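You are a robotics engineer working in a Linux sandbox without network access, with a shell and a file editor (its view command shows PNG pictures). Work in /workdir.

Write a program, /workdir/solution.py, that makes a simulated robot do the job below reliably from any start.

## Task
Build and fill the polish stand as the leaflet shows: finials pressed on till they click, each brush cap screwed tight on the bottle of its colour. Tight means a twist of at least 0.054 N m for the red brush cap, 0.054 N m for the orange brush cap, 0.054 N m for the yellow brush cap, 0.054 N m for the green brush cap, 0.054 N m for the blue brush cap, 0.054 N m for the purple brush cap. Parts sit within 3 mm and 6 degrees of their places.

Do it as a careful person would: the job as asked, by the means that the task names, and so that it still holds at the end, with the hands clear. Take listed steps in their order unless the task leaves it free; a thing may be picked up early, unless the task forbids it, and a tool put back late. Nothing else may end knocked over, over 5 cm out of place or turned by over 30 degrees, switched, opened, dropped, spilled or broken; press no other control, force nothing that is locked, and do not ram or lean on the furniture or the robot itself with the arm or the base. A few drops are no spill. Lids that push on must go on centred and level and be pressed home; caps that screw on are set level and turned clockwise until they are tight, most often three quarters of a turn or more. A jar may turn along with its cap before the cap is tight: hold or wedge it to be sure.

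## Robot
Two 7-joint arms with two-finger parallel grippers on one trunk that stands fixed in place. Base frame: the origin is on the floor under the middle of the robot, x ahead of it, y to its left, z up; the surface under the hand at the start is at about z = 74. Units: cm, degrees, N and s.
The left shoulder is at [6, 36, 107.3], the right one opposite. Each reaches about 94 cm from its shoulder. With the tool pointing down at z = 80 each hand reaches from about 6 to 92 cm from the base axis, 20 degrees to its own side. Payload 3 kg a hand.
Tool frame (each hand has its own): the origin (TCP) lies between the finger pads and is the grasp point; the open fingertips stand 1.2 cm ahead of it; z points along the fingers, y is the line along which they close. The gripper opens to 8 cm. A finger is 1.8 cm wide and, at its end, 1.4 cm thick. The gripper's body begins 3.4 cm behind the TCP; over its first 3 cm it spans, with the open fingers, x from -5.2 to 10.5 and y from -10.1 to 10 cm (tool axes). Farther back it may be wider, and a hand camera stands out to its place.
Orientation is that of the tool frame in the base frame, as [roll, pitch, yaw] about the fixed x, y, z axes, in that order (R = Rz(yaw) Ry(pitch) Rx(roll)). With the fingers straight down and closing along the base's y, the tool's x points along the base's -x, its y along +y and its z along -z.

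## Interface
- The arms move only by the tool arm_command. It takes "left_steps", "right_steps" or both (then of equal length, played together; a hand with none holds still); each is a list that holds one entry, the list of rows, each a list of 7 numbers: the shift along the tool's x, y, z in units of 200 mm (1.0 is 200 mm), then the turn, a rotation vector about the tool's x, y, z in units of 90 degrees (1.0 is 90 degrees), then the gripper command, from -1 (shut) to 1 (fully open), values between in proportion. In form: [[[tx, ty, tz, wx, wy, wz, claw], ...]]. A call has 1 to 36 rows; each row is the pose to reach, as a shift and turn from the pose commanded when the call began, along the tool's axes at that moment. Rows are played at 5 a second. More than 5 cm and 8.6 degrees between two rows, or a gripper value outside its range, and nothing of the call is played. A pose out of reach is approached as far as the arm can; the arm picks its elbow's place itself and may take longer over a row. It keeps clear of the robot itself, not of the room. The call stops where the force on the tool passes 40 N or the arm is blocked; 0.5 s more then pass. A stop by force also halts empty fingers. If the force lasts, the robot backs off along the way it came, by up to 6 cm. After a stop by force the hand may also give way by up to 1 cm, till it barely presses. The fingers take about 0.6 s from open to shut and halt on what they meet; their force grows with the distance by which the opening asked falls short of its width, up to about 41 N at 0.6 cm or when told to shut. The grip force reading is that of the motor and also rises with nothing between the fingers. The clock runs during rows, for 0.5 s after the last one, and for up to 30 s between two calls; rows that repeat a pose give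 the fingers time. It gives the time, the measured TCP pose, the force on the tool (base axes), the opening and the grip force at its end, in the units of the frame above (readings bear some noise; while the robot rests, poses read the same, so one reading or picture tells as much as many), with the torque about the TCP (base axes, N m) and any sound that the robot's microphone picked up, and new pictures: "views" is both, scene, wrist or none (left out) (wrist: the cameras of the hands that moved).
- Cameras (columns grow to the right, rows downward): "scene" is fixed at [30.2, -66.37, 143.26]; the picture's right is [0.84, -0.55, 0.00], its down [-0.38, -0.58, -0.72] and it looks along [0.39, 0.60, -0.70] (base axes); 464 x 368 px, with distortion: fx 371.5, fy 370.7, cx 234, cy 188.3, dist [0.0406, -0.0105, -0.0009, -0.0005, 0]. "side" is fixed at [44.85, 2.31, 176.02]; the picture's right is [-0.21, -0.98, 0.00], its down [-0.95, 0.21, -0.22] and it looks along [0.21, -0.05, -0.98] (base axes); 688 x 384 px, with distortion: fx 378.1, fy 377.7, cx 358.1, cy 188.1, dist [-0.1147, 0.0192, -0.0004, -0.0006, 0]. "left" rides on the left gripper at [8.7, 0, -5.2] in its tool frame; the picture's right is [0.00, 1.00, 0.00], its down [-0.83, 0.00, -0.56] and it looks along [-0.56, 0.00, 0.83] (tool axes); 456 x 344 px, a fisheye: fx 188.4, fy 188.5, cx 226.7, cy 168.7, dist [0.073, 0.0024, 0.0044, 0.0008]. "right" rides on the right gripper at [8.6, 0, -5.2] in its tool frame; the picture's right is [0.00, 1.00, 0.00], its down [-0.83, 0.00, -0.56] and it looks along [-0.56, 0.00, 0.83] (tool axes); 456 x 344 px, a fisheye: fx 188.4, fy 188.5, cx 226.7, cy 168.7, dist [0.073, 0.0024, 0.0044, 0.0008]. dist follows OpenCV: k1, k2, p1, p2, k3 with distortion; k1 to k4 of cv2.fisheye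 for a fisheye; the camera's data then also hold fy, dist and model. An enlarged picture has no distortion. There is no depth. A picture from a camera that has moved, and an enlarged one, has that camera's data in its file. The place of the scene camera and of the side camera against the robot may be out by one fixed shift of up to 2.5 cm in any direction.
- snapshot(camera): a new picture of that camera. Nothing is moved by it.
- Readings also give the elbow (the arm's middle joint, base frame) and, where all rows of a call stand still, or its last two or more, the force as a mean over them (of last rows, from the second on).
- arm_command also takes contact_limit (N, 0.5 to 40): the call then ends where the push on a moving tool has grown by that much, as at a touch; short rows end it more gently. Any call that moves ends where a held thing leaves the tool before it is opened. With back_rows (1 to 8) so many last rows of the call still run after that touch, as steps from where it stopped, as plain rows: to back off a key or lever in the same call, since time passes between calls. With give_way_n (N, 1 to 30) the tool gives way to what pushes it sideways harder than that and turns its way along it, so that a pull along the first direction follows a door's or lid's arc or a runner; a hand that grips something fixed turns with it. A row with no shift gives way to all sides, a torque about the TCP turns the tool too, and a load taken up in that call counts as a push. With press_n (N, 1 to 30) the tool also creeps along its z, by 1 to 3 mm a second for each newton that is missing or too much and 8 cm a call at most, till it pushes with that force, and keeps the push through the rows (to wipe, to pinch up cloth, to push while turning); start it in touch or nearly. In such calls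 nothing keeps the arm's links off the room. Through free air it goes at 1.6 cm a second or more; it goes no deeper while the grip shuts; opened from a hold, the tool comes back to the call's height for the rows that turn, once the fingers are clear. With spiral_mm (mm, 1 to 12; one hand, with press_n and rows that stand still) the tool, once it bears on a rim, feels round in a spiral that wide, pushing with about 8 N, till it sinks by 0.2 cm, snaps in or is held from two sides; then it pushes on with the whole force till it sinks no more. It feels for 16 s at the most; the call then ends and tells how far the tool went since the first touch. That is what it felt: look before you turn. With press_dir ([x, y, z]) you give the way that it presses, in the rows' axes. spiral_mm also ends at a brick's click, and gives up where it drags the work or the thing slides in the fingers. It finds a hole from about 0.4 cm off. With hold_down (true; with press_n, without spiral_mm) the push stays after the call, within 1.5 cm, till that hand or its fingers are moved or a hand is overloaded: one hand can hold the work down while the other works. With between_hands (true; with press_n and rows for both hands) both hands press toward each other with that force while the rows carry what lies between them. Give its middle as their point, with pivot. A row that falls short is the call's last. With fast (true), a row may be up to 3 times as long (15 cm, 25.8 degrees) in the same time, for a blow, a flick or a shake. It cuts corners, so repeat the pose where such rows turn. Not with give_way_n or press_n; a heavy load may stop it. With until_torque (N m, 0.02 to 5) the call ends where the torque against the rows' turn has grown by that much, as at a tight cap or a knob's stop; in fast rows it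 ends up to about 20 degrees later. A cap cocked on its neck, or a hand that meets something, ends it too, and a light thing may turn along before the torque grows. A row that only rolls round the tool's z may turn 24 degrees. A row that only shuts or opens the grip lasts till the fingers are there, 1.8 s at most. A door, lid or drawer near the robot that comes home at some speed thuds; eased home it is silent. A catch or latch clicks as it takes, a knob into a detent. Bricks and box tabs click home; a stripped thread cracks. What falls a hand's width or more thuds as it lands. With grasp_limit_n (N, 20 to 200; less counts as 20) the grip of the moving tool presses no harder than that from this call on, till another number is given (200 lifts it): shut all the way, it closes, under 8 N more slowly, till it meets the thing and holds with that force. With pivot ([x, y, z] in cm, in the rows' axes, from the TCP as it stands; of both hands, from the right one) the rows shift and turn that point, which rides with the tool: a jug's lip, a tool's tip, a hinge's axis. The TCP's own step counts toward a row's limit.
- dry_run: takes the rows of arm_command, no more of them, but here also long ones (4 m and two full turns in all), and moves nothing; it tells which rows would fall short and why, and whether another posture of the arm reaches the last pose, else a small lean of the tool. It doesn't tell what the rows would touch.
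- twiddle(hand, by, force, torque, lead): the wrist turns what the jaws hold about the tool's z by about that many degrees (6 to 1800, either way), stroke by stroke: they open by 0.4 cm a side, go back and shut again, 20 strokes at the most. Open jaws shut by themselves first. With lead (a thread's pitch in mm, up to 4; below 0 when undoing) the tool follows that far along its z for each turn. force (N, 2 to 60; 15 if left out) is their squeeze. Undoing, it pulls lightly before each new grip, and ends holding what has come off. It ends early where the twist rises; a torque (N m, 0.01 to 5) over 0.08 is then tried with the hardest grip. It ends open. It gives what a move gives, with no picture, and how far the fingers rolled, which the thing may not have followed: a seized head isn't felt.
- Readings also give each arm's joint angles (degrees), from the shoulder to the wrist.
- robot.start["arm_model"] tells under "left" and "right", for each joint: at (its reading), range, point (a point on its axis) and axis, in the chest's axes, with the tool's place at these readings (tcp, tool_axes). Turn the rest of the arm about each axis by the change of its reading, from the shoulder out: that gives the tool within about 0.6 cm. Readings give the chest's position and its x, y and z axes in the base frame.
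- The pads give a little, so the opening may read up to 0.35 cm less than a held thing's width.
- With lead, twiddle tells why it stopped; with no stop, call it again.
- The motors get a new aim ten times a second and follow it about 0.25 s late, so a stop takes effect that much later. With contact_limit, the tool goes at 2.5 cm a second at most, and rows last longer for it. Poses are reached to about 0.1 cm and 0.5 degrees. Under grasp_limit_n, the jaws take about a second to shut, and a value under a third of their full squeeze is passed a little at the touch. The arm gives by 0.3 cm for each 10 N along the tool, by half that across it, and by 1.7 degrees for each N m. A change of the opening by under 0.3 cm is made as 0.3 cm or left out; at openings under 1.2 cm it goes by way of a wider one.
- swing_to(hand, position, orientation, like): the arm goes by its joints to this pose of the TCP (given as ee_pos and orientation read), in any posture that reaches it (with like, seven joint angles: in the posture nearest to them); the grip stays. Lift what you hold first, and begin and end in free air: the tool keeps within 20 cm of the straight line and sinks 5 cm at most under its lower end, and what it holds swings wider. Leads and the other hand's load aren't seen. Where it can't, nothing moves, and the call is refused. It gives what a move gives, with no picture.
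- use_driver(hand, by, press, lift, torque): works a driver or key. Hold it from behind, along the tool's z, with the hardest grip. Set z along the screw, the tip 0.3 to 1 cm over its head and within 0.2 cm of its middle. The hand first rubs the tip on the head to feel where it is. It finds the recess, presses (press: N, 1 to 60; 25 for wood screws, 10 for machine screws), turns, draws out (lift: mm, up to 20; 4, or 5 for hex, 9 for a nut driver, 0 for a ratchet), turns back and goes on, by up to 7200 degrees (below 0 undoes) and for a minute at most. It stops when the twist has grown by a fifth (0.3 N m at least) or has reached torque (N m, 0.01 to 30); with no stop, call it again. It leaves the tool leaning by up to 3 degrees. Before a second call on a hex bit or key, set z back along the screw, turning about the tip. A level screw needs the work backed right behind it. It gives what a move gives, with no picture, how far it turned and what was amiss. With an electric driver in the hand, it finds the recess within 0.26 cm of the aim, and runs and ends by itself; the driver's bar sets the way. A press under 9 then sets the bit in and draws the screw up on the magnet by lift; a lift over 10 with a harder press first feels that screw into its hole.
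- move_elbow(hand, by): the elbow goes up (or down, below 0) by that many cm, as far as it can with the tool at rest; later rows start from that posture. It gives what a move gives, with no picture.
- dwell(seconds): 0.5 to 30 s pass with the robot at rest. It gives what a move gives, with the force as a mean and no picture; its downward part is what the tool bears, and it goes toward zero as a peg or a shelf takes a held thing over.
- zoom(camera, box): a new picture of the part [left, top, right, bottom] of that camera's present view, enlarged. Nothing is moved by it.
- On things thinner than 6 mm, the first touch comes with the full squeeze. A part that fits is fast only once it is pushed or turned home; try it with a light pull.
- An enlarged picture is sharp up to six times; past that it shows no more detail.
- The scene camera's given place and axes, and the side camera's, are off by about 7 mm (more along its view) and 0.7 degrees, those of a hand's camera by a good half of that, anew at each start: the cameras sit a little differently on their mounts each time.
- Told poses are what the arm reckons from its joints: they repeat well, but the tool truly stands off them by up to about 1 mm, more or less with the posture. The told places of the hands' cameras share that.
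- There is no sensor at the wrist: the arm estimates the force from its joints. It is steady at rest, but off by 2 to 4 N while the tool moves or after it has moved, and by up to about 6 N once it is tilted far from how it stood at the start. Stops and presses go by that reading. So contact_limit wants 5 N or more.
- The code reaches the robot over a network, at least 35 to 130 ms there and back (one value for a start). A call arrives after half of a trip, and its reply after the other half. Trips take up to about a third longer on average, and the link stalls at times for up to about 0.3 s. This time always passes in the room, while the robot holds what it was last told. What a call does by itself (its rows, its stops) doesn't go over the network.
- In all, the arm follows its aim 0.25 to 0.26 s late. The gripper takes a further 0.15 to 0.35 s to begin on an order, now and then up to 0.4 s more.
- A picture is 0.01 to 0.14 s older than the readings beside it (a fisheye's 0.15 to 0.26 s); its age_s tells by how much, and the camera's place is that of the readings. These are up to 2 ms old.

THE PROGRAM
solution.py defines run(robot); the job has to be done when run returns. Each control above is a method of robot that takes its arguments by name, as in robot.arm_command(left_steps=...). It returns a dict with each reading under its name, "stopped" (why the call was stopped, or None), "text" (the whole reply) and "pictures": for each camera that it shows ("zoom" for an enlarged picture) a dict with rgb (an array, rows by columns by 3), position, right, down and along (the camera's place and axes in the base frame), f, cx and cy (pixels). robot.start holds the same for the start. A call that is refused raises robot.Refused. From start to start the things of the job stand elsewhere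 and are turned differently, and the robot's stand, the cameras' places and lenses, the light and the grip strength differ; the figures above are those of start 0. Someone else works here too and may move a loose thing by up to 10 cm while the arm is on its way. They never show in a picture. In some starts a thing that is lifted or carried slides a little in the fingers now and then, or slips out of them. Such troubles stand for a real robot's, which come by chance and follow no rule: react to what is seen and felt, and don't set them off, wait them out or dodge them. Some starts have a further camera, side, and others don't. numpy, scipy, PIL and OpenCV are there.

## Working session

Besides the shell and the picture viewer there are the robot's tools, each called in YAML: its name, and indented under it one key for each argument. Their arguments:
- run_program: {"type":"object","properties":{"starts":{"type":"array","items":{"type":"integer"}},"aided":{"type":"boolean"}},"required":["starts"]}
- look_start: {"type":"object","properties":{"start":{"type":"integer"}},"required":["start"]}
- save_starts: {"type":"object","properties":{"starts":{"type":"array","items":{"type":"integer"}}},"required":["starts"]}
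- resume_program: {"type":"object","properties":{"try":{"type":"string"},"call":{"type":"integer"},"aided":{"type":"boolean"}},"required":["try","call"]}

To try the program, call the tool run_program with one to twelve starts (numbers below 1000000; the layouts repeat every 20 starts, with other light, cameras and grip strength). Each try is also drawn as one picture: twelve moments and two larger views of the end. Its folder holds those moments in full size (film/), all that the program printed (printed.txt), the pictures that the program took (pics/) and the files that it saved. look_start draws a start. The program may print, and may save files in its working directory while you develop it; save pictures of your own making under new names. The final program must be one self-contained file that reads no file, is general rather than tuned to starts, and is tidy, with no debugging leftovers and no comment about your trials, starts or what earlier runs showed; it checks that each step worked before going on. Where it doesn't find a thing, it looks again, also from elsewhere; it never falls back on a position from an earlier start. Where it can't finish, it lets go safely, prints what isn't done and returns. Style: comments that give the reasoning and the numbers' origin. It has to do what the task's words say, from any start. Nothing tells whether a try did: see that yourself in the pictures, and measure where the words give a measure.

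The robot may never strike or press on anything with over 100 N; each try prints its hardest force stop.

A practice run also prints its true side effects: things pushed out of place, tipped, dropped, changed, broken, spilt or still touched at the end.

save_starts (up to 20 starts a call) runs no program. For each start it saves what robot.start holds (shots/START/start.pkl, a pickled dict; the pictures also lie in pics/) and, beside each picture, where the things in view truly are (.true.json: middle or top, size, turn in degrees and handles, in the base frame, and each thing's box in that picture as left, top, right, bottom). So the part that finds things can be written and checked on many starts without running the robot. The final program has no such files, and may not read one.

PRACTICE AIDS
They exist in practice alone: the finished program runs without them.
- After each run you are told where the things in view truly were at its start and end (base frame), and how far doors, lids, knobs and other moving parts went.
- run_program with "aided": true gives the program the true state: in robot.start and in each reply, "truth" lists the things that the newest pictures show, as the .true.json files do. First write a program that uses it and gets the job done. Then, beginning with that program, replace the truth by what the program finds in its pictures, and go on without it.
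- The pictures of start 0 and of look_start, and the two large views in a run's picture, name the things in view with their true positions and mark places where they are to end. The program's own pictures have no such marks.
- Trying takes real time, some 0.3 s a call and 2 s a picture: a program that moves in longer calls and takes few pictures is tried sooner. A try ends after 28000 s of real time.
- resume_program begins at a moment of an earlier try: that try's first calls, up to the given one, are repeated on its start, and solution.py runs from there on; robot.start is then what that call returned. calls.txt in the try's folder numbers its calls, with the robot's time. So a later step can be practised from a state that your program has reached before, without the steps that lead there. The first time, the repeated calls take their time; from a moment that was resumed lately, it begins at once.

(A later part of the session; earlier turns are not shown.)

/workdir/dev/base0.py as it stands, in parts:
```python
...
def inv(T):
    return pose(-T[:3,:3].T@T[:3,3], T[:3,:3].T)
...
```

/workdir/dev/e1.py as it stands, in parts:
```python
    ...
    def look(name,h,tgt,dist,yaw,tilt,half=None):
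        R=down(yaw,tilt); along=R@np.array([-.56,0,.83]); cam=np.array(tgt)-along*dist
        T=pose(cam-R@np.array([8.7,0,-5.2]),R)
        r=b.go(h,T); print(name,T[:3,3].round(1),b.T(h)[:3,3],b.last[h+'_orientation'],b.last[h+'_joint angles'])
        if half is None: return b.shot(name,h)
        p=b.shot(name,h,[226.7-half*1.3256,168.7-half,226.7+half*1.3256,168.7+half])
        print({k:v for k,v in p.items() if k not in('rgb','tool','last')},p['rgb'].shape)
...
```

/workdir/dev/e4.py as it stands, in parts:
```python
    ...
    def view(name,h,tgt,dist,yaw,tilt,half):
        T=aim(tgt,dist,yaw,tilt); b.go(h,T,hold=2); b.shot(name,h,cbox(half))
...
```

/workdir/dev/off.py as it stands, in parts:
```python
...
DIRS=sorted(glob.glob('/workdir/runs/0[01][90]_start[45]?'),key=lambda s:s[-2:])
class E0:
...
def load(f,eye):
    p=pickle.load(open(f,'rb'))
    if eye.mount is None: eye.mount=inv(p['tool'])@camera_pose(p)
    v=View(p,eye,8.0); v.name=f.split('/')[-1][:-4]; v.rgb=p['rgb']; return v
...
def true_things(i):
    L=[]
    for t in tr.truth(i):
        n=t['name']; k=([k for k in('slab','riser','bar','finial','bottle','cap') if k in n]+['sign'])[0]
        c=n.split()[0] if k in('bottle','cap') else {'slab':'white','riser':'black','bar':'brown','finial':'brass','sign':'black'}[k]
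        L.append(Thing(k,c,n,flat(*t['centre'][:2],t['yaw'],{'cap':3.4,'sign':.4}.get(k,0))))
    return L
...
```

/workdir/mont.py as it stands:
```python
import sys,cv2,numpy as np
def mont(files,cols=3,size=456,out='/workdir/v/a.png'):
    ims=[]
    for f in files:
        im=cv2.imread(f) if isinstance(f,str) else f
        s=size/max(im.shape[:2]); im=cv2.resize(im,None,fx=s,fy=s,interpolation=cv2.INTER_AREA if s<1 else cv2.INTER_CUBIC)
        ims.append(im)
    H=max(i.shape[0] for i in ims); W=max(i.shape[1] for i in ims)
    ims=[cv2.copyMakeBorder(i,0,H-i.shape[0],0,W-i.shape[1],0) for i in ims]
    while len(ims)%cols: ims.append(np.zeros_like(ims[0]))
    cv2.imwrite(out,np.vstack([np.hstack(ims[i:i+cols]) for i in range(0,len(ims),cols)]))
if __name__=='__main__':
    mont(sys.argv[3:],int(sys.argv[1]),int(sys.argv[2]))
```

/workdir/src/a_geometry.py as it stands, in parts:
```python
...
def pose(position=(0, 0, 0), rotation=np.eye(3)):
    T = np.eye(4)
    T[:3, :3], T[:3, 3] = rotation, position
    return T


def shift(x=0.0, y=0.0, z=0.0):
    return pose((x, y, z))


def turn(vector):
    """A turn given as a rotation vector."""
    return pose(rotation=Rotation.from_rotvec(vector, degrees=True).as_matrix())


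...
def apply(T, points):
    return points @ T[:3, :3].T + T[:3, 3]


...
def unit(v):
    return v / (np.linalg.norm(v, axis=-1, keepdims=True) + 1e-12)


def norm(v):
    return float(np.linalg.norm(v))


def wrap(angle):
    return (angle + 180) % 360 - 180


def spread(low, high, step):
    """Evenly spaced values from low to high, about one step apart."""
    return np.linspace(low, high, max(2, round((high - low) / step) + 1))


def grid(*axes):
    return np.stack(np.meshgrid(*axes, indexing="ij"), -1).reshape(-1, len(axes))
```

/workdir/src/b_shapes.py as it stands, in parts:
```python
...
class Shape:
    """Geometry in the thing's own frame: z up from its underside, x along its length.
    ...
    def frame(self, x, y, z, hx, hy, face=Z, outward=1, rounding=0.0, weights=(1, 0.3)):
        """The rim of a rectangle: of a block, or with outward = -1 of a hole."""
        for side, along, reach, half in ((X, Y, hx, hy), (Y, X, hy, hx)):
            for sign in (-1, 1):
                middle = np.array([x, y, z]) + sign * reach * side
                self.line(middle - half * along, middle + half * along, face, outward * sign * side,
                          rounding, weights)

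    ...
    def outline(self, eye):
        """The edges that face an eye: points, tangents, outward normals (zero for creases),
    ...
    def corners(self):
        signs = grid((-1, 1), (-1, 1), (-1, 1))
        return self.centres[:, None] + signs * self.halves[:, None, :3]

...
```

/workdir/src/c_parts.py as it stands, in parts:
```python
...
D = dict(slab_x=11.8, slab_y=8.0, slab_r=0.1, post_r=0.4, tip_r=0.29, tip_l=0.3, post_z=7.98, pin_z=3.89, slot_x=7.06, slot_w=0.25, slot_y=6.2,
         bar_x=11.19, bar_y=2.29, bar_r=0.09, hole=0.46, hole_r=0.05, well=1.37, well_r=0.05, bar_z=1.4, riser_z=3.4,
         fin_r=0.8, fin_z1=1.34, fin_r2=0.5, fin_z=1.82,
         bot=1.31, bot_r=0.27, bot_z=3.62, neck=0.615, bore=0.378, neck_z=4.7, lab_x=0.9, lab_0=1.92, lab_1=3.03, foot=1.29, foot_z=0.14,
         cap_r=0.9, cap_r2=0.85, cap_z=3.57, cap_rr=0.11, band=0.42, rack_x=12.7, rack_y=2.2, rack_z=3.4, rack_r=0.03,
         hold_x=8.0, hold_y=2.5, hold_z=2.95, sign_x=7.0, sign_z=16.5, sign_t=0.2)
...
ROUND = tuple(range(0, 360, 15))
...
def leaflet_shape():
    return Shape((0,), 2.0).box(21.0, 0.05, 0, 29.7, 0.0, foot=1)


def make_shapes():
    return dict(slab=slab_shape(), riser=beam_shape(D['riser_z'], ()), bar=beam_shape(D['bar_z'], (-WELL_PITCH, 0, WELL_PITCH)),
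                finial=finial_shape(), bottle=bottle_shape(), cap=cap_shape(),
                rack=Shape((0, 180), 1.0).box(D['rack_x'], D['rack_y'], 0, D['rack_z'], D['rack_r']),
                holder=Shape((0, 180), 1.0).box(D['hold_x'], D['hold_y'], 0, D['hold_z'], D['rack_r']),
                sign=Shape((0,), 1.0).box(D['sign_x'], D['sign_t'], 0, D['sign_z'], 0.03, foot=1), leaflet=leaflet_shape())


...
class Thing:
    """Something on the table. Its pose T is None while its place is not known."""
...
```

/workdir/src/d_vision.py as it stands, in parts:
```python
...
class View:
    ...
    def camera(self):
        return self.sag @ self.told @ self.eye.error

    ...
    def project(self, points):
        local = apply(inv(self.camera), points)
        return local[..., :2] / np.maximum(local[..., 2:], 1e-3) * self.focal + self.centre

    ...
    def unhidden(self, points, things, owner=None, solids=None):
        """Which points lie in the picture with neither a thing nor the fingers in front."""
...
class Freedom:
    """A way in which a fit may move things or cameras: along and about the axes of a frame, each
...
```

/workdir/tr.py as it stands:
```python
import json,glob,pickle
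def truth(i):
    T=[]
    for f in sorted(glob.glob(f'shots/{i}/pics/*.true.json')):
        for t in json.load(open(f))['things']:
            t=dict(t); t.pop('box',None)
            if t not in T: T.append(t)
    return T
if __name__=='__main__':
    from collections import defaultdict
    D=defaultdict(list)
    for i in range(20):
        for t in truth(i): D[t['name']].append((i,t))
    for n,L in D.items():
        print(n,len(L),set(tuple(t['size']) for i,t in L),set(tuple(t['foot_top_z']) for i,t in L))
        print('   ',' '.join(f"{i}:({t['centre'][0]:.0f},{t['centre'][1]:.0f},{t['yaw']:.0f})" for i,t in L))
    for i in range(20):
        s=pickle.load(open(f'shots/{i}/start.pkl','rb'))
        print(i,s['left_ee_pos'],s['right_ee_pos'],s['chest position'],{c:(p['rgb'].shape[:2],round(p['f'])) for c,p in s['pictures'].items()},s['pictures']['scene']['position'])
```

View /workdir/v/a.png

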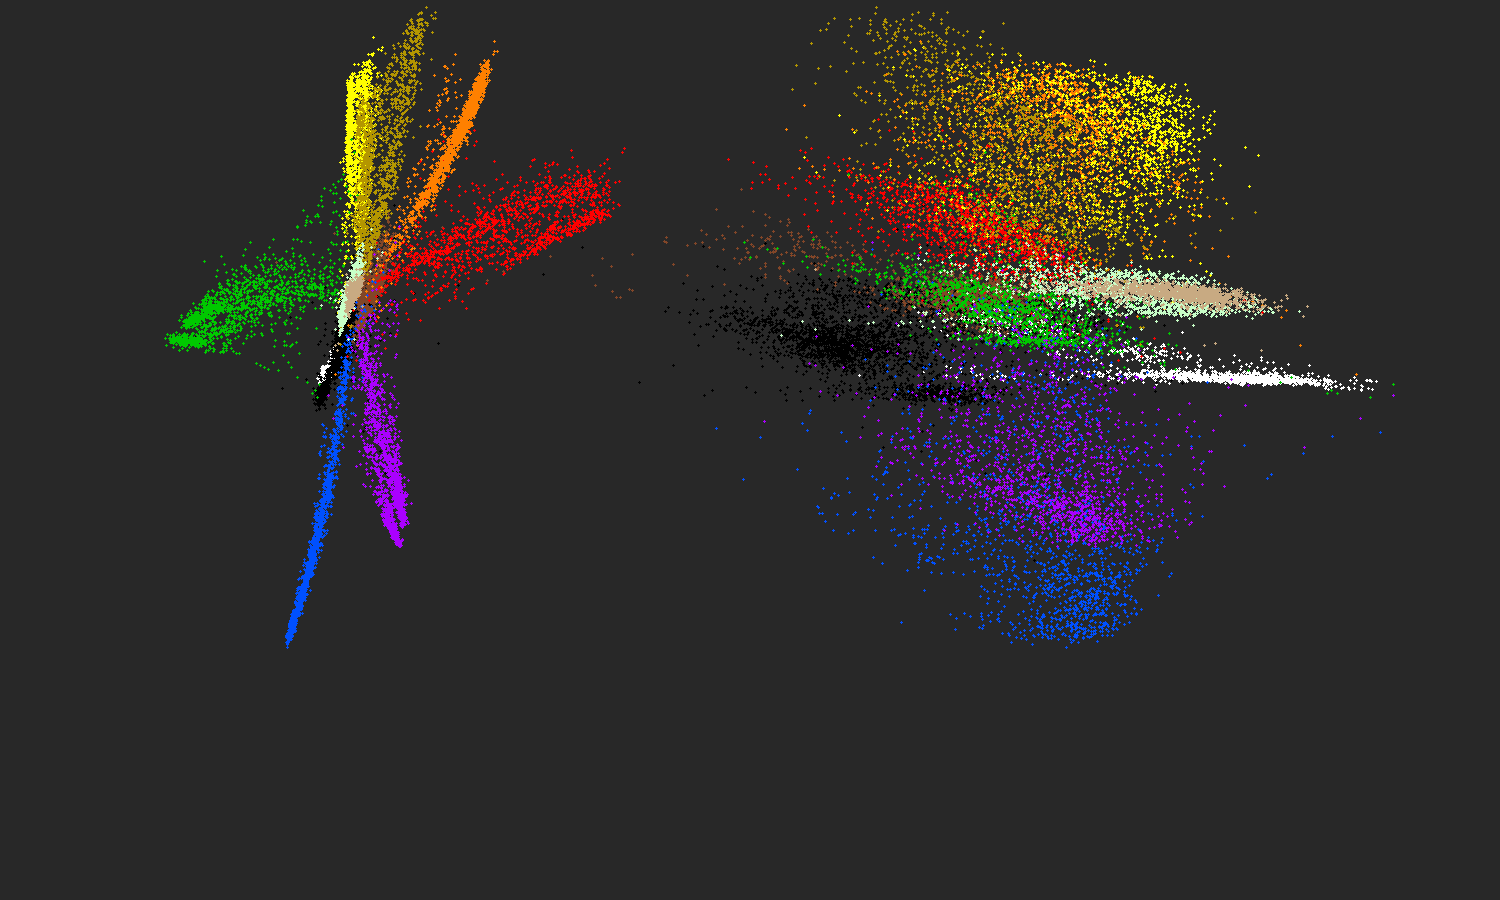

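```bash
cd /workdir; python3 - <<'E'
s=open('src/c_parts.py').read()
s=s.replace("leaflet=leaflet_shape())","leaflet=leaflet_shape(),\n                board=Shape((0, 180), 1.0).box(D['sign_x'], D['sign_t'], 0, 13.95, 0.03, foot=1))")
open('src/c_parts.py','w').write(s)
E
cat > src/e_search.py <<'E'

# ----------------------------------------------------------------------------------------------
# Finding things by their colour.
# ----------------------------------------------------------------------------------------------

# Colours are judged against the table's, which takes out each camera's cast and exposure. Gloss
# and blur only pull a colour toward the table's, so its hue holds: (hue, tolerance, least strength).
HUES = dict(red=(20, 18, 0.11), orange=(52, 13, 0.12), yellow=(87, 15, 0.11), brass=(79, 19, 0.085),
            green=(178, 32, 0.07), blue=(260, 11, 0.17), purple=(287, 15, 0.11), white=(246, 22, 0.055))


def ramp(value, middle, width):
    return np.clip((value - middle) / width + 0.5, 0, 1)


def colour_map(view, colour):
    """How much each pixel looks like this colour, from 0 to 1."""
    if colour not in view.maps:
        red, green, blue = cv2.split((cv2.GaussianBlur(view.image, (0, 0), 1) / view.eye.table) ** (1 / GAMMA))
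        total = red + green + blue + 0.05
        redness, warmth, light = (red - green) / total, ((red + green) / 2 - blue) / total, np.log(total / 3)
        strength, hue = np.hypot(redness, warmth), np.degrees(np.arctan2(warmth, redness))
        dull = ramp(-strength, -0.17, 0.04)
        if colour == "black":
            like = dull * ramp(-light, 0.45, 0.2) * ramp(-redness, -0.012, 0.016) * ramp(-warmth - light / 25, 0.04, 0.03)
        elif colour == "brown":
            like = ramp(-strength, -0.11, 0.04) * ramp(-light, 0.35, 0.2) * ramp(redness - 0.3 * warmth, 0.015, 0.016)
        else:
            middle, tolerance, least = HUES[colour]
            like = ramp(-abs(wrap(hue - middle)), -tolerance, 6) * ramp(strength, least, 0.04)
            if colour == "white":
                like *= dull * ramp(light, -0.6, 0.2)
        view.maps[colour] = like.astype(np.float32)
    return view.maps[colour]


def open_ground(view, thing, things):
    """The pixels in which to look for a thing: not the fingers, nor what has colours like its own."""
    mask = np.ones(view.size[::-1], np.float32)
    hulls = list(apply(view.tool, view.hand.corners()))
    for other in things:
        golden = {thing.colour, other.colour} == {"brass", "yellow"}
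        if other is not thing and (other.colour == thing.colour or golden or other.kind in ("leaflet", "sign")):
            hulls += list(apply(other.T, other.shape.corners()))
        elif other.kind == "slab" and thing.colour in ("brass", "yellow"):
            hulls += list(apply(other.T, other.shape.corners()[1:]))
    for hull in hulls:
        if apply(inv(view.camera), hull)[:, 2].min() > 0.5:
            cv2.fillConvexPoly(mask, cv2.convexHull(view.project(hull).round().astype(np.int32)), 0)
    return mask


def thin(points, count):
    return points[np.unique(np.linspace(0, len(points) - 1, count).astype(int))] if len(points) else points


def likeness(view, thing, mask, T, shifts):
    """For each shift of pose T: how much of the thing's colour lies within its outline, less how
    much lies just outside. A pose that is mostly out of sight counts for less."""
    shape, eye = thing.shape, apply(inv(T), view.camera[:3, 3])
    skin = shape.skin[np.isin(shape.skin[:, 6], shape.painted)]
    skin = skin[(unit(eye - skin[:, :3]) * skin[:, 3:6]).sum(1) > 0.25, :3]
    points, _, outward, _, solids = shape.outline(eye)
    halo = (points + 0.6 * shape.step * outward)[np.isin(solids, shape.painted) & outward.any(1)]
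    means = []
    for sample in (skin, halo):
        if not len(sample):
            return np.zeros(len(shifts))
        pixels = view.project(apply(T, thin(sample, 60)) + shifts[:, None]).astype(np.float32)
        seen = cv2.remap(mask, pixels, None, cv2.INTER_NEAREST)
        like = cv2.remap(colour_map(view, thing.colour), pixels, None, cv2.INTER_LINEAR)
        means.append(((like * seen).sum(1) / (seen.sum(1) + 1e-6), seen.mean(1)))
    (inner, inner_seen), (outer, outer_seen) = means
    enough = 0.25 if thing.kind == "leaflet" else 0.65  # no one picture holds the whole leaflet
    return (inner - outer) * np.minimum(np.minimum(inner_seen, outer_seen) / enough, 1)


def sweep(view, thing, mask, T, frame, reach, step, angles):
    """The best of the poses that T takes when shifted in the frame's x-y plane and turned about
    the frame's z: its likeness and the pose."""
    shifts = grid(spread(-reach, reach, step), spread(-reach, reach, step), [0]) @ frame[:3, :3].T
    best = (-1.0, T)
    for angle in angles:
        turned = frame @ turn(angle * Z) @ inv(frame) @ T
        scores = likeness(view, thing, mask, turned, shifts)
        if scores.max() > best[0]:
            best = (scores.max(), pose(shifts[scores.argmax()]) @ turned)
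    return best


def coloured(view, thing, things):
    """The share of the thing's surface that shows its colour, and the share that is in sight."""
    skin = thing.shape.skin[np.isin(thing.shape.skin[:, 6], thing.shape.painted)]
    eye = apply(inv(thing.T), view.camera[:3, 3])
    skin = skin[(unit(eye - skin[:, :3]) * skin[:, 3:6]).sum(1) > 0.25]
    points = apply(thing.T, skin[:, :3])
    seen = view.unhidden(points, things, thing, skin[:, 6].astype(int))
    if not seen.any():
        return 0.0, 0.0
    columns, rows = view.project(points[seen]).round().astype(int).T
    return colour_map(view, thing.colour)[rows, columns].mean(), seen.mean()


def on_table(thing, reach=0.5, angle=3.0, also=()):
    """The freedom of a thing that rests on something: it may slide and turn."""
    is_round = thing.shape.turns == ROUND and thing.T[2, 2] > 0.9
    return Freedom(pose(thing.T[:3, 3]), (reach, reach, 0, 0, 0, 0 if is_round else angle), [thing, *also])


def search(view, thing, things, rests, area):
    """Looks for a thing in one picture. rests are the poses, at x = y = 0, in which it may lie,
    each with the turns to try; area is (x from, x to, y from, y to). Gives the poses that pass both
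    the test of colour and that of edges, with their merit, the best first."""
    mask, step = open_ground(view, thing, things), thing.shape.step
    like = colour_map(view, thing.colour) * mask
    size = np.ptp(thing.shape.corners().reshape(-1, 3), axis=0)
    block = 10 * step
    candidates = []
    for (rest, angles), (x, y) in itertools.product(rests, grid(spread(*area[:2], block), spread(*area[2:], block))):
        # Most blocks hold none of the colour and need no closer look.
        middle = apply(shift(x, y) @ rest, size * Z / (8 if thing.kind == "leaflet" else 2))
        probe = middle + grid(*[spread(-block / 2, block / 2, step)] * 2, [0])
        if cv2.remap(like, view.project(probe[None]).astype(np.float32), None, cv2.INTER_NEAREST).sum() > 2:
            candidates.append((*sweep(view, thing, mask, shift(x, y) @ rest, shift(x, y), 0.6 * block, step, angles), angles))
    results = []
    for score, T, angles in sorted(candidates, key=lambda c: -c[0])[:4]:
        if score < 0.35:
            break
        fine = (angles[1] - angles[0]) / 3 * np.arange(-2, 3) if len(angles) > 1 else [0]
        score, T = sweep(view, thing, mask, T, pose(T[:3, 3]), step, step / 4, fine)
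        trial = Thing(thing.kind, thing.colour, T=T)
        others = [other for other in things if other is not thing] + [trial]
        support, _ = fit([view], [trial], others, [on_table(trial)], (0.4, 0.3, 0.2, 0.15))[trial]
        results.append((score, support, trial.T))
    return sorted(results, key=lambda r: -r[0] - r[1])

E
cat > dev/t6.py <<'E'
exec(open('/workdir/dev/off.py').read())
COL='red orange yellow green blue purple'.split()
AREA=(44,88,-62,42)
def R(z,a,extra=np.eye(4)): return [(shift(z=TABLE+z)@extra,a)]
SPEC=[('slab','white',R(0,np.arange(-180,180,6)),AREA),('leaflet','white',R(.3,np.arange(-140,-39,5),turn(-30*X)),(75,105,-55,20)),('board','black',R(2.95,np.arange(-150,-29,6)),(75,100,-35,35)),
 ('riser','black',R(0,np.arange(-180,0,5)),AREA),('bar','brown',R(0,np.arange(-180,0,5)),AREA)]+[('bottle',c,R(0,np.arange(0,90,15)),AREA) for c in COL]+[('cap',c,R(3.4,[0]),AREA) for c in COL]+[('finial','brass',R(0,[0]),AREA)]
from collections import defaultdict
good=defaultdict(list); bad=defaultdict(list); miss=defaultdict(list); tm=defaultdict(float)
for i in map(int,sys.argv[1:]):
    d=DIRS[i]; tru=true_things(i); eyes={h:E0() for h in 'RL'}; vs=[load(f'{d}/{h}_s{k}.pkl',eyes[h]) for h in 'RL' for k in(0,1)]
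    for e in eyes.values(): e.table=np.median(np.vstack([v.image[:300].reshape(-1,3) for v in vs if v.eye is e]),0)
    o=[t for t in tru if t.name.startswith('orange br')][0]; y=[t for t in tru if t.name.startswith('yellow br')][0]
    tru+=[Thing('cap',c,T=pose(o.T[:3,3]+(y.T[:3,3]-o.T[:3,3])*k/5)) for k,c in((1,'green'),(2,'purple'),(4,'blue'))]
    tru+=[Thing('board','black',T=t.T@shift(z=2.55)) for t in tru if t.kind=='sign']
    things=[]
    for kind,c,rests,area in SPEC:
        t=Thing(kind,c); t0=time.time(); res=[r+(v,) for v in vs for r in search(v,t,things,rests,area)]; tm[kind]+=time.time()-t0
        T=[u for u in tru if u.kind==kind and u.colour==c]
        if kind=='leaflet':
            print(i,'leaf',[(round(float(r[0]),2),round(float(r[1]),2),r[2][:2,3].round(1).tolist(),round(np.degrees(np.arctan2(r[2][1,0],r[2][0,0])))) for r in sorted(res,key=lambda r:-r[0]-r[1])[:3]])
            if res: things.append(Thing(kind,c,T=max(res,key=lambda r:r[0]+r[1])[2]))
            continue
        for u in T:
            g=[r for r in res if norm(r[2][:2,3]-u.T[:2,3])<(2 if kind=='board' else 1.6)]
            if g:
                b=max(g,key=lambda r:r[0]+r[1]); good[kind].append((b[0],b[1],i,c)); things.append(Thing(kind,c,T=b[2]) if kind!='board' else Thing('sign',c,T=b[2]@shift(z=-2.55)))
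            else: miss[kind].append((i,c))
        for r in res:
            e=min(norm(r[2][:2,3]-u.T[:2,3]) for u in T)
            if e>2: bad[kind].append((r[0],r[1],i,c,e))
f=lambda L:' '.join('(%.2f %.2f %d %s%s)'%(*a[:4],' %.0f'%a[4] if len(a)>4 else '') for a in L)
for k in good: print(k,'%.1fs'%(tm[k]/(len(sys.argv)-1)),'miss',miss[k],'\n  worst good',f(sorted(good[k],key=lambda a:a[0]+a[1])[:4]),'\n  best bad',f(sorted(bad[k],key=lambda a:-a[0]-a[1])[:4]))
E
export OMP_NUM_THREADS=1; (python3 dev/t6.py 0 1 2 3 4 5 6 7 8 9 > /tmp/a.txt 2>&1) & python3 dev/t6.py 10 11 12 13 14 15 16 17 18 19; wait; cat /tmp/a.txt
```

```text
10 leaf [(0.82, 1.0, [87.2, -16.6], -79), (0.82, 1.0, [87.2, -16.6], -79), (0.99, 0.73, [86.7, -16.7], -83)]
11 leaf [(0.84, 0.92, [88.9, -30.4], -95), (0.84, 0.92, [88.9, -30.4], -95), (0.84, 0.92, [88.9, -30.4], -95)]
12 leaf [(0.84, 0.85, [90.8, -37.9], -90), (0.62, 0.92, [111.3, 32.5], -89), (0.69, 0.71, [90.8, -26.1], -90)]
13 leaf [(0.75, 0.91, [88.0, -40.7], -78), (0.87, 0.67, [87.8, -40.4], -81), (0.87, 0.67, [87.8, -40.4], -81)]
14 leaf [(0.86, 0.96, [86.8, -32.4], -82), (0.86, 0.96, [86.8, -32.4], -82), (0.84, 0.88, [86.7, -32.2], -82)]
15 leaf [(0.81, 0.96, [89.1, -29.7], -90), (0.77, 0.84, [88.6, -30.9], -90), (0.72, 0.76, [90.6, -24.2], -90)]
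16 leaf [(0.85, 0.98, [85.8, -30.4], -96), (0.85, 0.98, [85.8, -30.4], -96), (0.85, 0.98, [85.8, -30.4], -96)]
17 leaf [(0.89, 1.0, [85.9, -33.0], -99), (0.86, 1.0, [85.8, -31.2], -99), (0.86, 0.98, [86.0, -31.2], -99)]
18 leaf [(0.87, 0.98, [87.9, -31.8], -81), (0.84, 1.0, [87.8, -32.3], -81), (0.84, 1.0, [87.8, -32.3], -81)]
19 leaf [(0.87, 0.98, [89.5, -34.9], -80), (0.84, 0.76, [88.9, -34.7], -82), (0.77, 0.56, [87.9, -25.0], -87)]
slab 3.3s miss [] 
  worst good (0.83 0.47 18 white) (0.83 0.50 15 white) (0.76 0.63 12 white) (0.83 0.68 13 white) 
  best bad (0.73 0.55 15 white 2) (0.68 0.52 11 white 2) (0.59 0.56 11 white 30) (0.63 0.50 13 white 31)
board 0.9s miss [] 
  worst good (0.74 0.62 18 black) (0.79 0.61 13 black) (0.78 0.71 11 black) (0.83 0.79 14 black) 
  best bad (0.74 0.87 14 black 2) (0.73 0.86 14 black 2) (0.66 0.69 15 black 3) (0.61 0.72 15 black 2)
riser 1.3s miss [] 
  worst good (0.68 0.29 14 black) (0.71 0.48 15 black) (0.72 0.76 12 black) (0.78 0.77 10 black) 
  best bad (0.72 0.70 10 black 3) (0.61 0.67 10 black 2) (0.64 0.62 19 black 2) (0.65 0.58 19 black 2)
bar 1.7s miss [(14, 'brown')] 
  worst good (0.52 0.85 12 brown) (0.60 0.79 15 brown) (0.56 0.84 11 brown) (0.71 0.81 13 brown) 
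  best bad (0.57 0.79 11 brown 6) (0.69 0.63 14 brown 6) (0.71 0.59 19 brown 7) (0.71 0.59 19 brown 7)
bottle 2.1s miss [] 
  worst good (0.70 0.81 10 blue) (0.70 0.89 15 yellow) (0.72 0.90 14 red) (0.70 0.93 19 green) 
  best bad (0.68 0.82 18 purple 25) (0.74 0.66 17 purple 23) (0.66 0.72 18 purple 24) (0.67 0.66 15 purple 17)
cap 0.8s miss [] 
  worst good (0.90 0.92 14 blue) (0.90 0.93 12 blue) (0.90 0.93 12 red) (0.91 0.95 10 blue) 
  best bad (0.54 0.80 17 red 14) (0.59 0.70 15 blue 31) (0.56 0.70 12 purple 21) (0.49 0.70 13 yellow 23)
finial 0.2s miss [] 
  worst good (0.82 0.87 13 brass) (0.89 0.89 14 brass) (0.85 0.95 15 brass) (0.90 0.91 16 brass) 
  best bad (0.46 0.96 13 brass 21) (0.46 0.95 17 brass 33) (0.55 0.66 18 brass 15) (0.55 0.66 18 brass 15)
0 leaf [(0.87, 0.95, [87.5, -27.7], -98), (0.87, 0.95, [87.5, -27.7], -98), (0.82, 1.0, [86.5, -27.8], -99)]
1 leaf [(0.87, 0.98, [87.1, -38.2], -88), (0.87, 0.98, [87.1, -38.2], -88), (0.85, 0.98, [87.3, -38.6], -88)]
2 leaf [(0.87, 1.0, [87.7, -33.5], -80), (0.88, 0.98, [87.5, -34.0], -80), (0.77, 0.69, [87.0, -24.3], -83)]
3 leaf [(0.88, 0.84, [89.9, -26.1], -87), (0.85, 0.84, [89.9, -26.1], -87), (0.82, 0.75, [91.6, -33.0], -87)]
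4 leaf [(0.87, 0.98, [87.5, -36.8], -99), (0.87, 0.98, [87.5, -36.8], -99), (0.89, 0.81, [86.9, -36.9], -99)]
5 leaf [(0.85, 1.0, [85.6, -29.0], -89), (0.85, 1.0, [85.6, -29.0], -89), (0.84, 1.0, [85.6, -29.1], -89)]
6 leaf [(0.79, 0.76, [88.0, -29.7], -98), (0.79, 0.76, [88.0, -29.7], -98), (0.78, 0.75, [87.9, -30.2], -98)]
7 leaf [(0.83, 0.82, [88.2, -33.4], -96), (0.84, 0.73, [89.3, -33.7], -93), (0.73, 0.74, [89.1, -24.3], -96)]
8 leaf [(0.89, 0.82, [88.7, -53.5], -88), (0.76, 0.57, [88.4, -51.1], -88), (0.74, 0.38, [84.8, -49.5], -101)]
9 leaf [(0.88, 0.91, [90.9, -40.1], -88), (0.81, 0.77, [90.6, -39.5], -93), (0.68, 0.74, [90.6, -48.9], -90)]
slab 3.3s miss [] 
  worst good (0.82 0.56 7 white) (0.80 0.60 6 white) (0.79 0.71 3 white) (0.82 0.72 8 white) 
  best bad (0.80 0.52 8 white 2) (0.61 0.54 3 white 2) (0.65 0.47 9 white 3) (0.56 0.53 5 white 2)
board 0.9s miss [] 
  worst good (0.82 0.61 7 black) (0.86 0.65 6 black) (0.77 0.80 3 black) (0.77 0.90 1 black) 
  best bad (0.76 0.79 9 black 2) (0.76 0.79 9 black 2) (0.76 0.68 4 black 2) (0.75 0.65 3 black 4)
riser 1.1s miss [] 
  worst good (0.68 0.81 7 black) (0.66 0.83 6 black) (0.68 0.85 3 black) (0.74 0.80 8 black) 
  best bad (0.60 0.66 2 black 2) (0.58 0.65 2 black 7) (0.56 0.66 1 black 3) (0.63 0.59 5 black 2)
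bar 1.7s miss [] 
  worst good (0.57 0.74 3 brown) (0.74 0.65 6 brown) (0.72 0.70 8 brown) (0.81 0.61 3 brown) 
  best bad (0.75 0.75 2 brown 6) (0.75 0.71 1 brown 6) (0.65 0.82 4 brown 6) (0.60 0.86 9 brown 5)
bottle 2.1s miss [] 
  worst good (0.68 0.88 0 red) (0.74 0.84 2 yellow) (0.73 0.87 1 red) (0.80 0.81 0 green) 
  best bad (0.77 0.76 8 orange 18) (0.77 0.73 8 orange 18) (0.77 0.68 5 purple 31) (0.76 0.68 8 orange 18)
cap 0.8s miss [] 
  worst good (0.85 0.97 0 blue) (0.98 0.84 2 green) (0.98 0.86 2 purple) (0.91 0.94 2 blue) 
  best bad (0.63 0.79 1 purple 15) (0.72 0.68 1 purple 2) (0.64 0.74 1 orange 3) (0.70 0.68 1 red 2)
finial 0.2s miss [] 
  worst good (0.80 0.84 0 brass) (0.78 0.96 0 brass) (0.84 0.93 6 brass) (0.82 0.96 8 brass) 
  best bad (0.66 0.70 7 brass 50) (0.40 0.95 8 brass 28) (0.42 0.94 1 brass 42) (0.48 0.70 7 brass 13)
```

```bash
cd /workdir; python3 - <<'E'
s=open('src/e_search.py').read()
a=s.index("def search(")
s=s[:a]+'''def glimpses(view, thing, things, rests, area):
    """The poses that suit a thing's colour best in one picture, each with its likeness. rests are
    the poses, at x = y = 0, in which it may lie, each with the turns to try; area is (x from, x to,
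    y from, y to)."""
    mask, step = open_ground(view, thing, things), thing.shape.step
    like = colour_map(view, thing.colour) * mask
    middle = thing.shape.centres[0] / (4 if thing.kind == "leaflet" else 1)
    block = 10 * step
    probe = grid(*[spread(-block / 2, block / 2, step)] * 2, [0])
    results = []
    for rest, angles in rests:
        found = []
        for x, y in grid(spread(*area[:2], block), spread(*area[2:], block)):
            # Most blocks hold none of the colour and need no closer look.
            pixels = view.project(apply(shift(x, y) @ rest, middle) + probe[None]).astype(np.float32)
            if cv2.remap(like, pixels, None, cv2.INTER_NEAREST).sum() > 2:
                found.append(sweep(view, thing, mask, shift(x, y) @ rest, shift(x, y), 0.6 * block, step, angles))
        fine = (angles[1] - angles[0]) / 3 * np.arange(-2, 3) if len(angles) > 1 else [0]
        kept = []
        for score, T in sorted(found, key=lambda f: -f[0]):
            if score > 0.3 and len(kept) < 3 and all(norm(T[:3, 3] - U[:3, 3]) > 3 * step for U in kept):
                kept.append(T)
                results.append(sweep(view, thing, mask, T, pose(T[:3, 3]), step, step / 4, fine))
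    return results


def evidence(views, thing, things, freedom):
    """Fits a thing to the pictures. Gives how well colour and edges bear it out (the mean of the
    two shares, from 0 to 1), or None if too little of it is in sight to tell."""
    support, _ = fit(views, [thing], things, [freedom], (0.4, 0.3, 0.2, 0.12))[thing]
    share, sight = np.array([coloured(view, thing, things) for view in views]).T
    if sight.max() < (0.1 if thing.kind == "leaflet" else 0.35):
        return None
    return (support + (share * sight).sum() / sight.sum()) / 2


def search(views, thing, things, rests, area):
    """Looks for a thing in some pictures. Gives its pose, or None."""
    others = [other for other in things if other is not thing]
    candidates = [glimpse for view in views for glimpse in glimpses(view, thing, others, rests, area)]
    results = []
    for score, T in sorted(candidates, key=lambda c: -c[0])[:8]:
        trial = Thing(thing.kind, thing.colour, T=T)
        results.append((evidence(views, trial, others + [trial], on_table(trial)) or 0, score, trial.T))
    return sorted(results, key=lambda r: -2 * r[0] - r[1])

'''
open('src/e_search.py','w').write(s)
E
cat > dev/t7.py <<'E'
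exec(open('/workdir/dev/t6.py').read().split("for i in map")[0])
cal=pickle.load(open('dev/cal.pkl','rb'))
SPEC[0]=('slab','white',R(0,np.arange(-180,0,6))+R(0,np.arange(0,180,6)),(52,78,-38,12))
for i in map(int,sys.argv[1:]):
    d=DIRS[i]; tru=true_things(i); eyes={h:E0() for h in 'RL'}; V={n:load(f'{d}/{n}.pkl',eyes[n[0]]) for n in [f'{h}_{k}' for h in 'RL' for k in('s0','s1','c0','c1','c2','c3','c4')]}
    vs=[v for n,v in V.items() if '_s' in n]
    for e in eyes.values(): e.table=np.median(np.vstack([v.image[:300].reshape(-1,3) for v in vs if v.eye is e]),0)
    slab=Thing('slab','white'); res=search([V['R_s1']],slab,[],*SPEC[0][2:]); slab.T=res[0][2]; things=[slab]
    fr=[Freedom(np.eye(4),[.5]*6,eye=eyes['R']),on_table(slab,1,2)]; used=[]
    for n in('R_s1','R_c0','R_c3','R_c1','R_c2'):
        used.append(V[n]); s=fit(used,[slab],things,fr,(1.0,.7,.5,.3,.2,.1))
    fl=Freedom(np.eye(4),[.5]*6,eye=eyes['L']); sl=fit([V['L_s1']],[slab],things,[fl],(1.5,1.2,1.0,.7,.5,.3,.2,.1))
    print(i,'slab',['%.2f/%.2f'%r[:2] for r in res[:2]],'%.2f %.2f'%(s[slab][0],sl[slab][0]),*[vec(inv(cal[i,h][0])@eyes[h].error).round(2) for h in 'RL'])
    o=[t for t in tru if t.name.startswith('orange br')][0]; y=[t for t in tru if t.name.startswith('yellow br')][0]
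    tru+=[Thing('cap',c,T=pose(o.T[:3,3]+(y.T[:3,3]-o.T[:3,3])*k/5)) for k,c in((1,'green'),(2,'purple'),(4,'blue'))]
    tru+=[Thing('board','black',T=t.T@shift(z=2.55)) for t in tru if t.kind=='sign']
    for kind,c,rests,area in SPEC[1:5]+SPEC[4:]+SPEC[-1:]:
        t=Thing(kind,c); t0=time.time(); res=search(vs,t,things,rests,area); tm[kind]+=time.time()-t0
        T=[u for u in tru if u.kind==kind and u.colour==c]
        if not res: miss[kind].append((i,c)); continue
        b=res[0]; things.append(Thing(kind,c,T=b[2]) if kind!='board' else Thing('sign',c,T=b[2]@shift(z=-2.55)))
        if kind=='leaflet': good[kind].append((b[0],b[1],i,c)); continue
        err=lambda r:min(norm(r[2][:2,3]-u.T[:2,3]) for u in T)
        if err(b)>.7: miss[kind].append((i,c,round(err(b),1),round(float(b[0]),2)))
        else: good[kind].append((b[0],b[1],i,c))
        bad[kind]+=[(r[0],r[1],i,c,err(r)) for r in res if err(r)>2]
f=lambda L:' '.join('(%.2f %.2f %d %s%s)'%(*a[:4],' %.0f'%a[4] if len(a)>4 else '') for a in L)
for k in good: print(k,'%.1fs'%(tm[k]/(len(sys.argv)-1)),'miss',miss[k],'\n  worst good',f(sorted(good[k],key=lambda a:a[0])[:3]),'\n  best bad',f(sorted(bad[k],key=lambda a:-a[0])[:3]))
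E
export OMP_NUM_THREADS=1; (python3 dev/t7.py 0 1 2 3 4 5 6 7 8 9 > /tmp/a.txt 2>&1) & python3 dev/t7.py 10 11 12 13 14 15 16 17 18 19; wait; cat /tmp/a.txt
```

```text
10 slab ['0.85/0.79', '0.72/0.83'] 0.89 0.92 [ 0.01 -0.1   0.01 -0.19 -0.03 -0.11] [ 0.24  0.18  0.02  0.26 -0.14 -0.14]
11 slab ['0.67/0.81', '0.69/0.75'] 0.31 0.43 [ 1.32 -0.17 -0.22 -1.44 -0.11 -0.89] [ 0.59  0.43 -0.77 -0.57 -1.19  0.07]
12 slab ['0.72/0.78', '0.66/0.75'] 0.91 0.94 [-0.05 -0.05 -0.02 -0.1   0.1  -0.28] [-0.17  0.12 -0.15  0.2   0.44 -0.09]
13 slab ['0.84/0.83', '0.73/0.85'] 0.93 0.90 [-0.05 -0.06 -0.02 -0.12  0.13 -0.19] [-0.3   0.25 -0.23  0.44  0.47 -0.2 ]
14 slab ['0.81/0.80', '0.69/0.84'] 0.91 0.96 [ 0.01 -0.04 -0.   -0.08 -0.   -0.18] [-0.29  0.33 -0.07  0.45  0.38 -0.14]
15 slab ['0.76/0.79', '0.71/0.80'] 0.91 0.95 [ 0.06 -0.05 -0.01 -0.1  -0.11 -0.01] [-0.15  0.3  -0.03  0.24  0.27  0.08]
16 slab ['0.97/0.83', '0.76/0.85'] 0.93 0.93 [-0.05 -0.05 -0.02 -0.11  0.09 -0.09] [-0.1   0.27 -0.07  0.23  0.31 -0.02]
17 slab ['0.96/0.83', '0.75/0.86'] 0.92 0.93 [-0.04 -0.07 -0.01 -0.13  0.1  -0.21] [-0.1   0.06 -0.27  0.3   0.35 -0.01]
18 slab ['0.82/0.83', '0.70/0.84'] 0.92 0.97 [ 0.1   0.04 -0.03  0.07 -0.2   0.22] [-0.01  0.37 -0.04  0.36  0.13  0.41]
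19 slab ['0.87/0.84', '0.70/0.83'] 0.92 0.94 [-0.02 -0.05 -0.01 -0.11  0.07 -0.16] [-0.18  0.28 -0.11  0.36  0.34 -0.03]
leaflet 1.2s miss [] 
  worst good (0.64 0.82 11 white) (0.82 0.81 13 white) (0.90 0.89 17 white) 
  best bad 
board 0.9s miss [(11, 'black', 1.6, 0.54), (17, 'black', 0.8, 0.61)] 
  worst good (0.85 0.79 18 black) (0.86 0.70 10 black) (0.89 0.88 14 black) 
  best bad (0.57 0.56 15 black 3) (0.54 0.34 17 black 5) (0.52 0.75 11 black 2)
riser 1.1s miss [(11, 'black', 2.1, 0.71), (15, 'black', 1.0, 0.59)] 
  worst good (0.89 0.70 10 black) (0.90 0.69 14 black) (0.90 0.69 12 black) 
  best bad (0.71 0.74 11 black 2) (0.67 0.58 12 black 2) (0.67 0.62 12 black 2)
bar 2.8s miss [(11, 'brown', 1.1, 0.82), (11, 'brown', 1.8, 0.72)] 
  worst good (0.80 0.75 12 brown) (0.80 0.61 14 brown) (0.83 0.73 17 brown) 
  best bad (0.70 0.46 15 brown 7) (0.66 0.67 14 brown 6) (0.66 0.63 18 brown 6)
bottle 2.1s miss [(11, 'red', 0.7, 0.62), (11, 'yellow', 1.1, 0.71), (11, 'green', 0.9, 0.62), (11, 'purple', 0.8, 0.58)] 
  worst good (0.58 1.00 11 blue) (0.69 0.79 12 green) (0.70 1.00 11 orange) 
  best bad (0.38 0.45 11 yellow 3) (0.38 0.42 16 yellow 2) (0.38 0.53 10 yellow 23)
cap 0.7s miss [(11, 'red', 1.0, 0.59), (11, 'orange', 1.5, 0.51), (11, 'yellow', 1.2, 0.74), (11, 'green', 1.3, 0.56), (11, 'blue', 1.3, 0.66), (11, 'purple', 1.4, 0.5)] 
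  worst good (0.82 0.92 10 blue) (0.83 0.97 18 purple) (0.85 0.95 18 blue) 
  best bad (0.61 0.39 11 blue 25) (0.51 0.36 11 purple 14) (0.49 1.00 11 orange 2)
finial 0.4s miss [(11, 'brass', 2.3, 0.54), (11, 'brass', 2.1, 0.49)] 
  worst good (0.85 0.79 13 brass) (0.86 0.93 14 brass) (0.86 0.89 10 brass) 
  best bad (0.54 0.91 11 brass 2) (0.50 0.81 11 brass 2) (0.50 0.81 11 brass 2)
0 slab ['0.91/0.82', '0.73/0.82'] 0.92 0.93 [ 0.04 -0.   -0.01 -0.02 -0.09  0.  ] [-0.21  0.22  0.02  0.23  0.05  0.07]
1 slab ['0.93/0.83', '0.72/0.83'] 0.93 0.92 [ 0.02  0.07 -0.    0.13 -0.05 -0.06] [-0.13  0.23 -0.11  0.29  0.2   0.15]
2 slab ['0.95/0.80', '0.71/0.86'] 0.92 0.93 [ 0.05 -0.06 -0.   -0.11 -0.08 -0.12] [-0.1   0.41 -0.16  0.38  0.26  0.04]
3 slab ['0.82/0.78', '0.70/0.79'] 0.94 0.95 [-0.   -0.01 -0.   -0.03  0.01 -0.08] [-0.3   0.23 -0.13  0.31  0.41  0.01]
4 slab ['0.98/0.83', '0.75/0.83'] 0.90 0.94 [-0.02 -0.18 -0.01 -0.31  0.09 -0.29] [-0.19  0.24 -0.03  0.39  0.4  -0.29]
5 slab ['0.80/0.80', '0.71/0.84'] 0.92 0.95 [-0.06 -0.08 -0.   -0.14  0.13 -0.09] [-0.25  0.2  -0.21  0.29  0.4  -0.04]
6 slab ['0.66/0.81', '0.65/0.75'] 0.93 0.95 [-0.02 -0.02  0.   -0.05  0.06 -0.16] [-0.26  0.19 -0.18  0.39  0.36 -0.09]
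7 slab ['0.89/0.78', '0.67/0.77'] 0.92 0.94 [ 0.03 -0.01  0.   -0.06 -0.06 -0.09] [-0.43  0.35 -0.14  0.3   0.39  0.11]
8 slab ['0.84/0.81', '0.66/0.82'] 0.93 0.97 [ 0.05 -0.03 -0.01 -0.07 -0.11 -0.11] [-0.36  0.14 -0.24  0.16  0.59  0.08]
9 slab ['0.87/0.81', '0.70/0.82'] 0.92 0.97 [ 0.01 -0.    0.01 -0.02  0.   -0.1 ] [ 0.03  0.43 -0.17  0.55  0.33 -0.08]
leaflet 1.1s miss [] 
  worst good (0.74 0.85 3 white) (0.86 0.88 8 white) (0.91 0.84 5 white) 
  best bad 
board 0.9s miss [] 
  worst good (0.71 0.86 6 black) (0.85 0.78 2 black) (0.87 0.83 7 black) 
  best bad (0.58 0.67 9 black 2) (0.58 0.59 4 black 3) (0.53 0.63 4 black 3)
riser 1.1s miss [(8, 'black', 0.8, 0.72)] 
  worst good (0.89 0.66 0 black) (0.90 0.68 1 black) (0.91 0.72 7 black) 
  best bad (0.69 0.57 8 black 3) (0.68 0.50 8 black 3) (0.64 0.46 5 black 6)
bar 2.9s miss [] 
  worst good (0.84 0.73 8 brown) (0.85 0.81 6 brown) (0.87 0.75 3 brown) 
  best bad (0.70 0.76 2 brown 7) (0.69 0.62 9 brown 6) (0.69 0.62 9 brown 6)
bottle 2.1s miss [] 
  worst good (0.71 0.94 1 green) (0.73 0.67 0 red) (0.73 0.73 1 red) 
  best bad (0.41 0.60 6 purple 2) (0.39 0.60 9 orange 2) (0.39 0.37 9 red 2)
cap 0.7s miss [] 
  worst good (0.81 0.92 8 blue) (0.83 0.95 7 blue) (0.85 0.97 2 purple) 
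  best bad (0.61 0.63 8 orange 47) (0.56 0.38 8 green 16) (0.40 0.45 8 orange 58)
finial 0.4s miss [] 
  worst good (0.83 0.78 0 brass) (0.84 0.93 1 brass) (0.85 0.80 0 brass) 
  best bad (0.00 0.37 2 brass 37) (0.00 0.37 2 brass 37)
```

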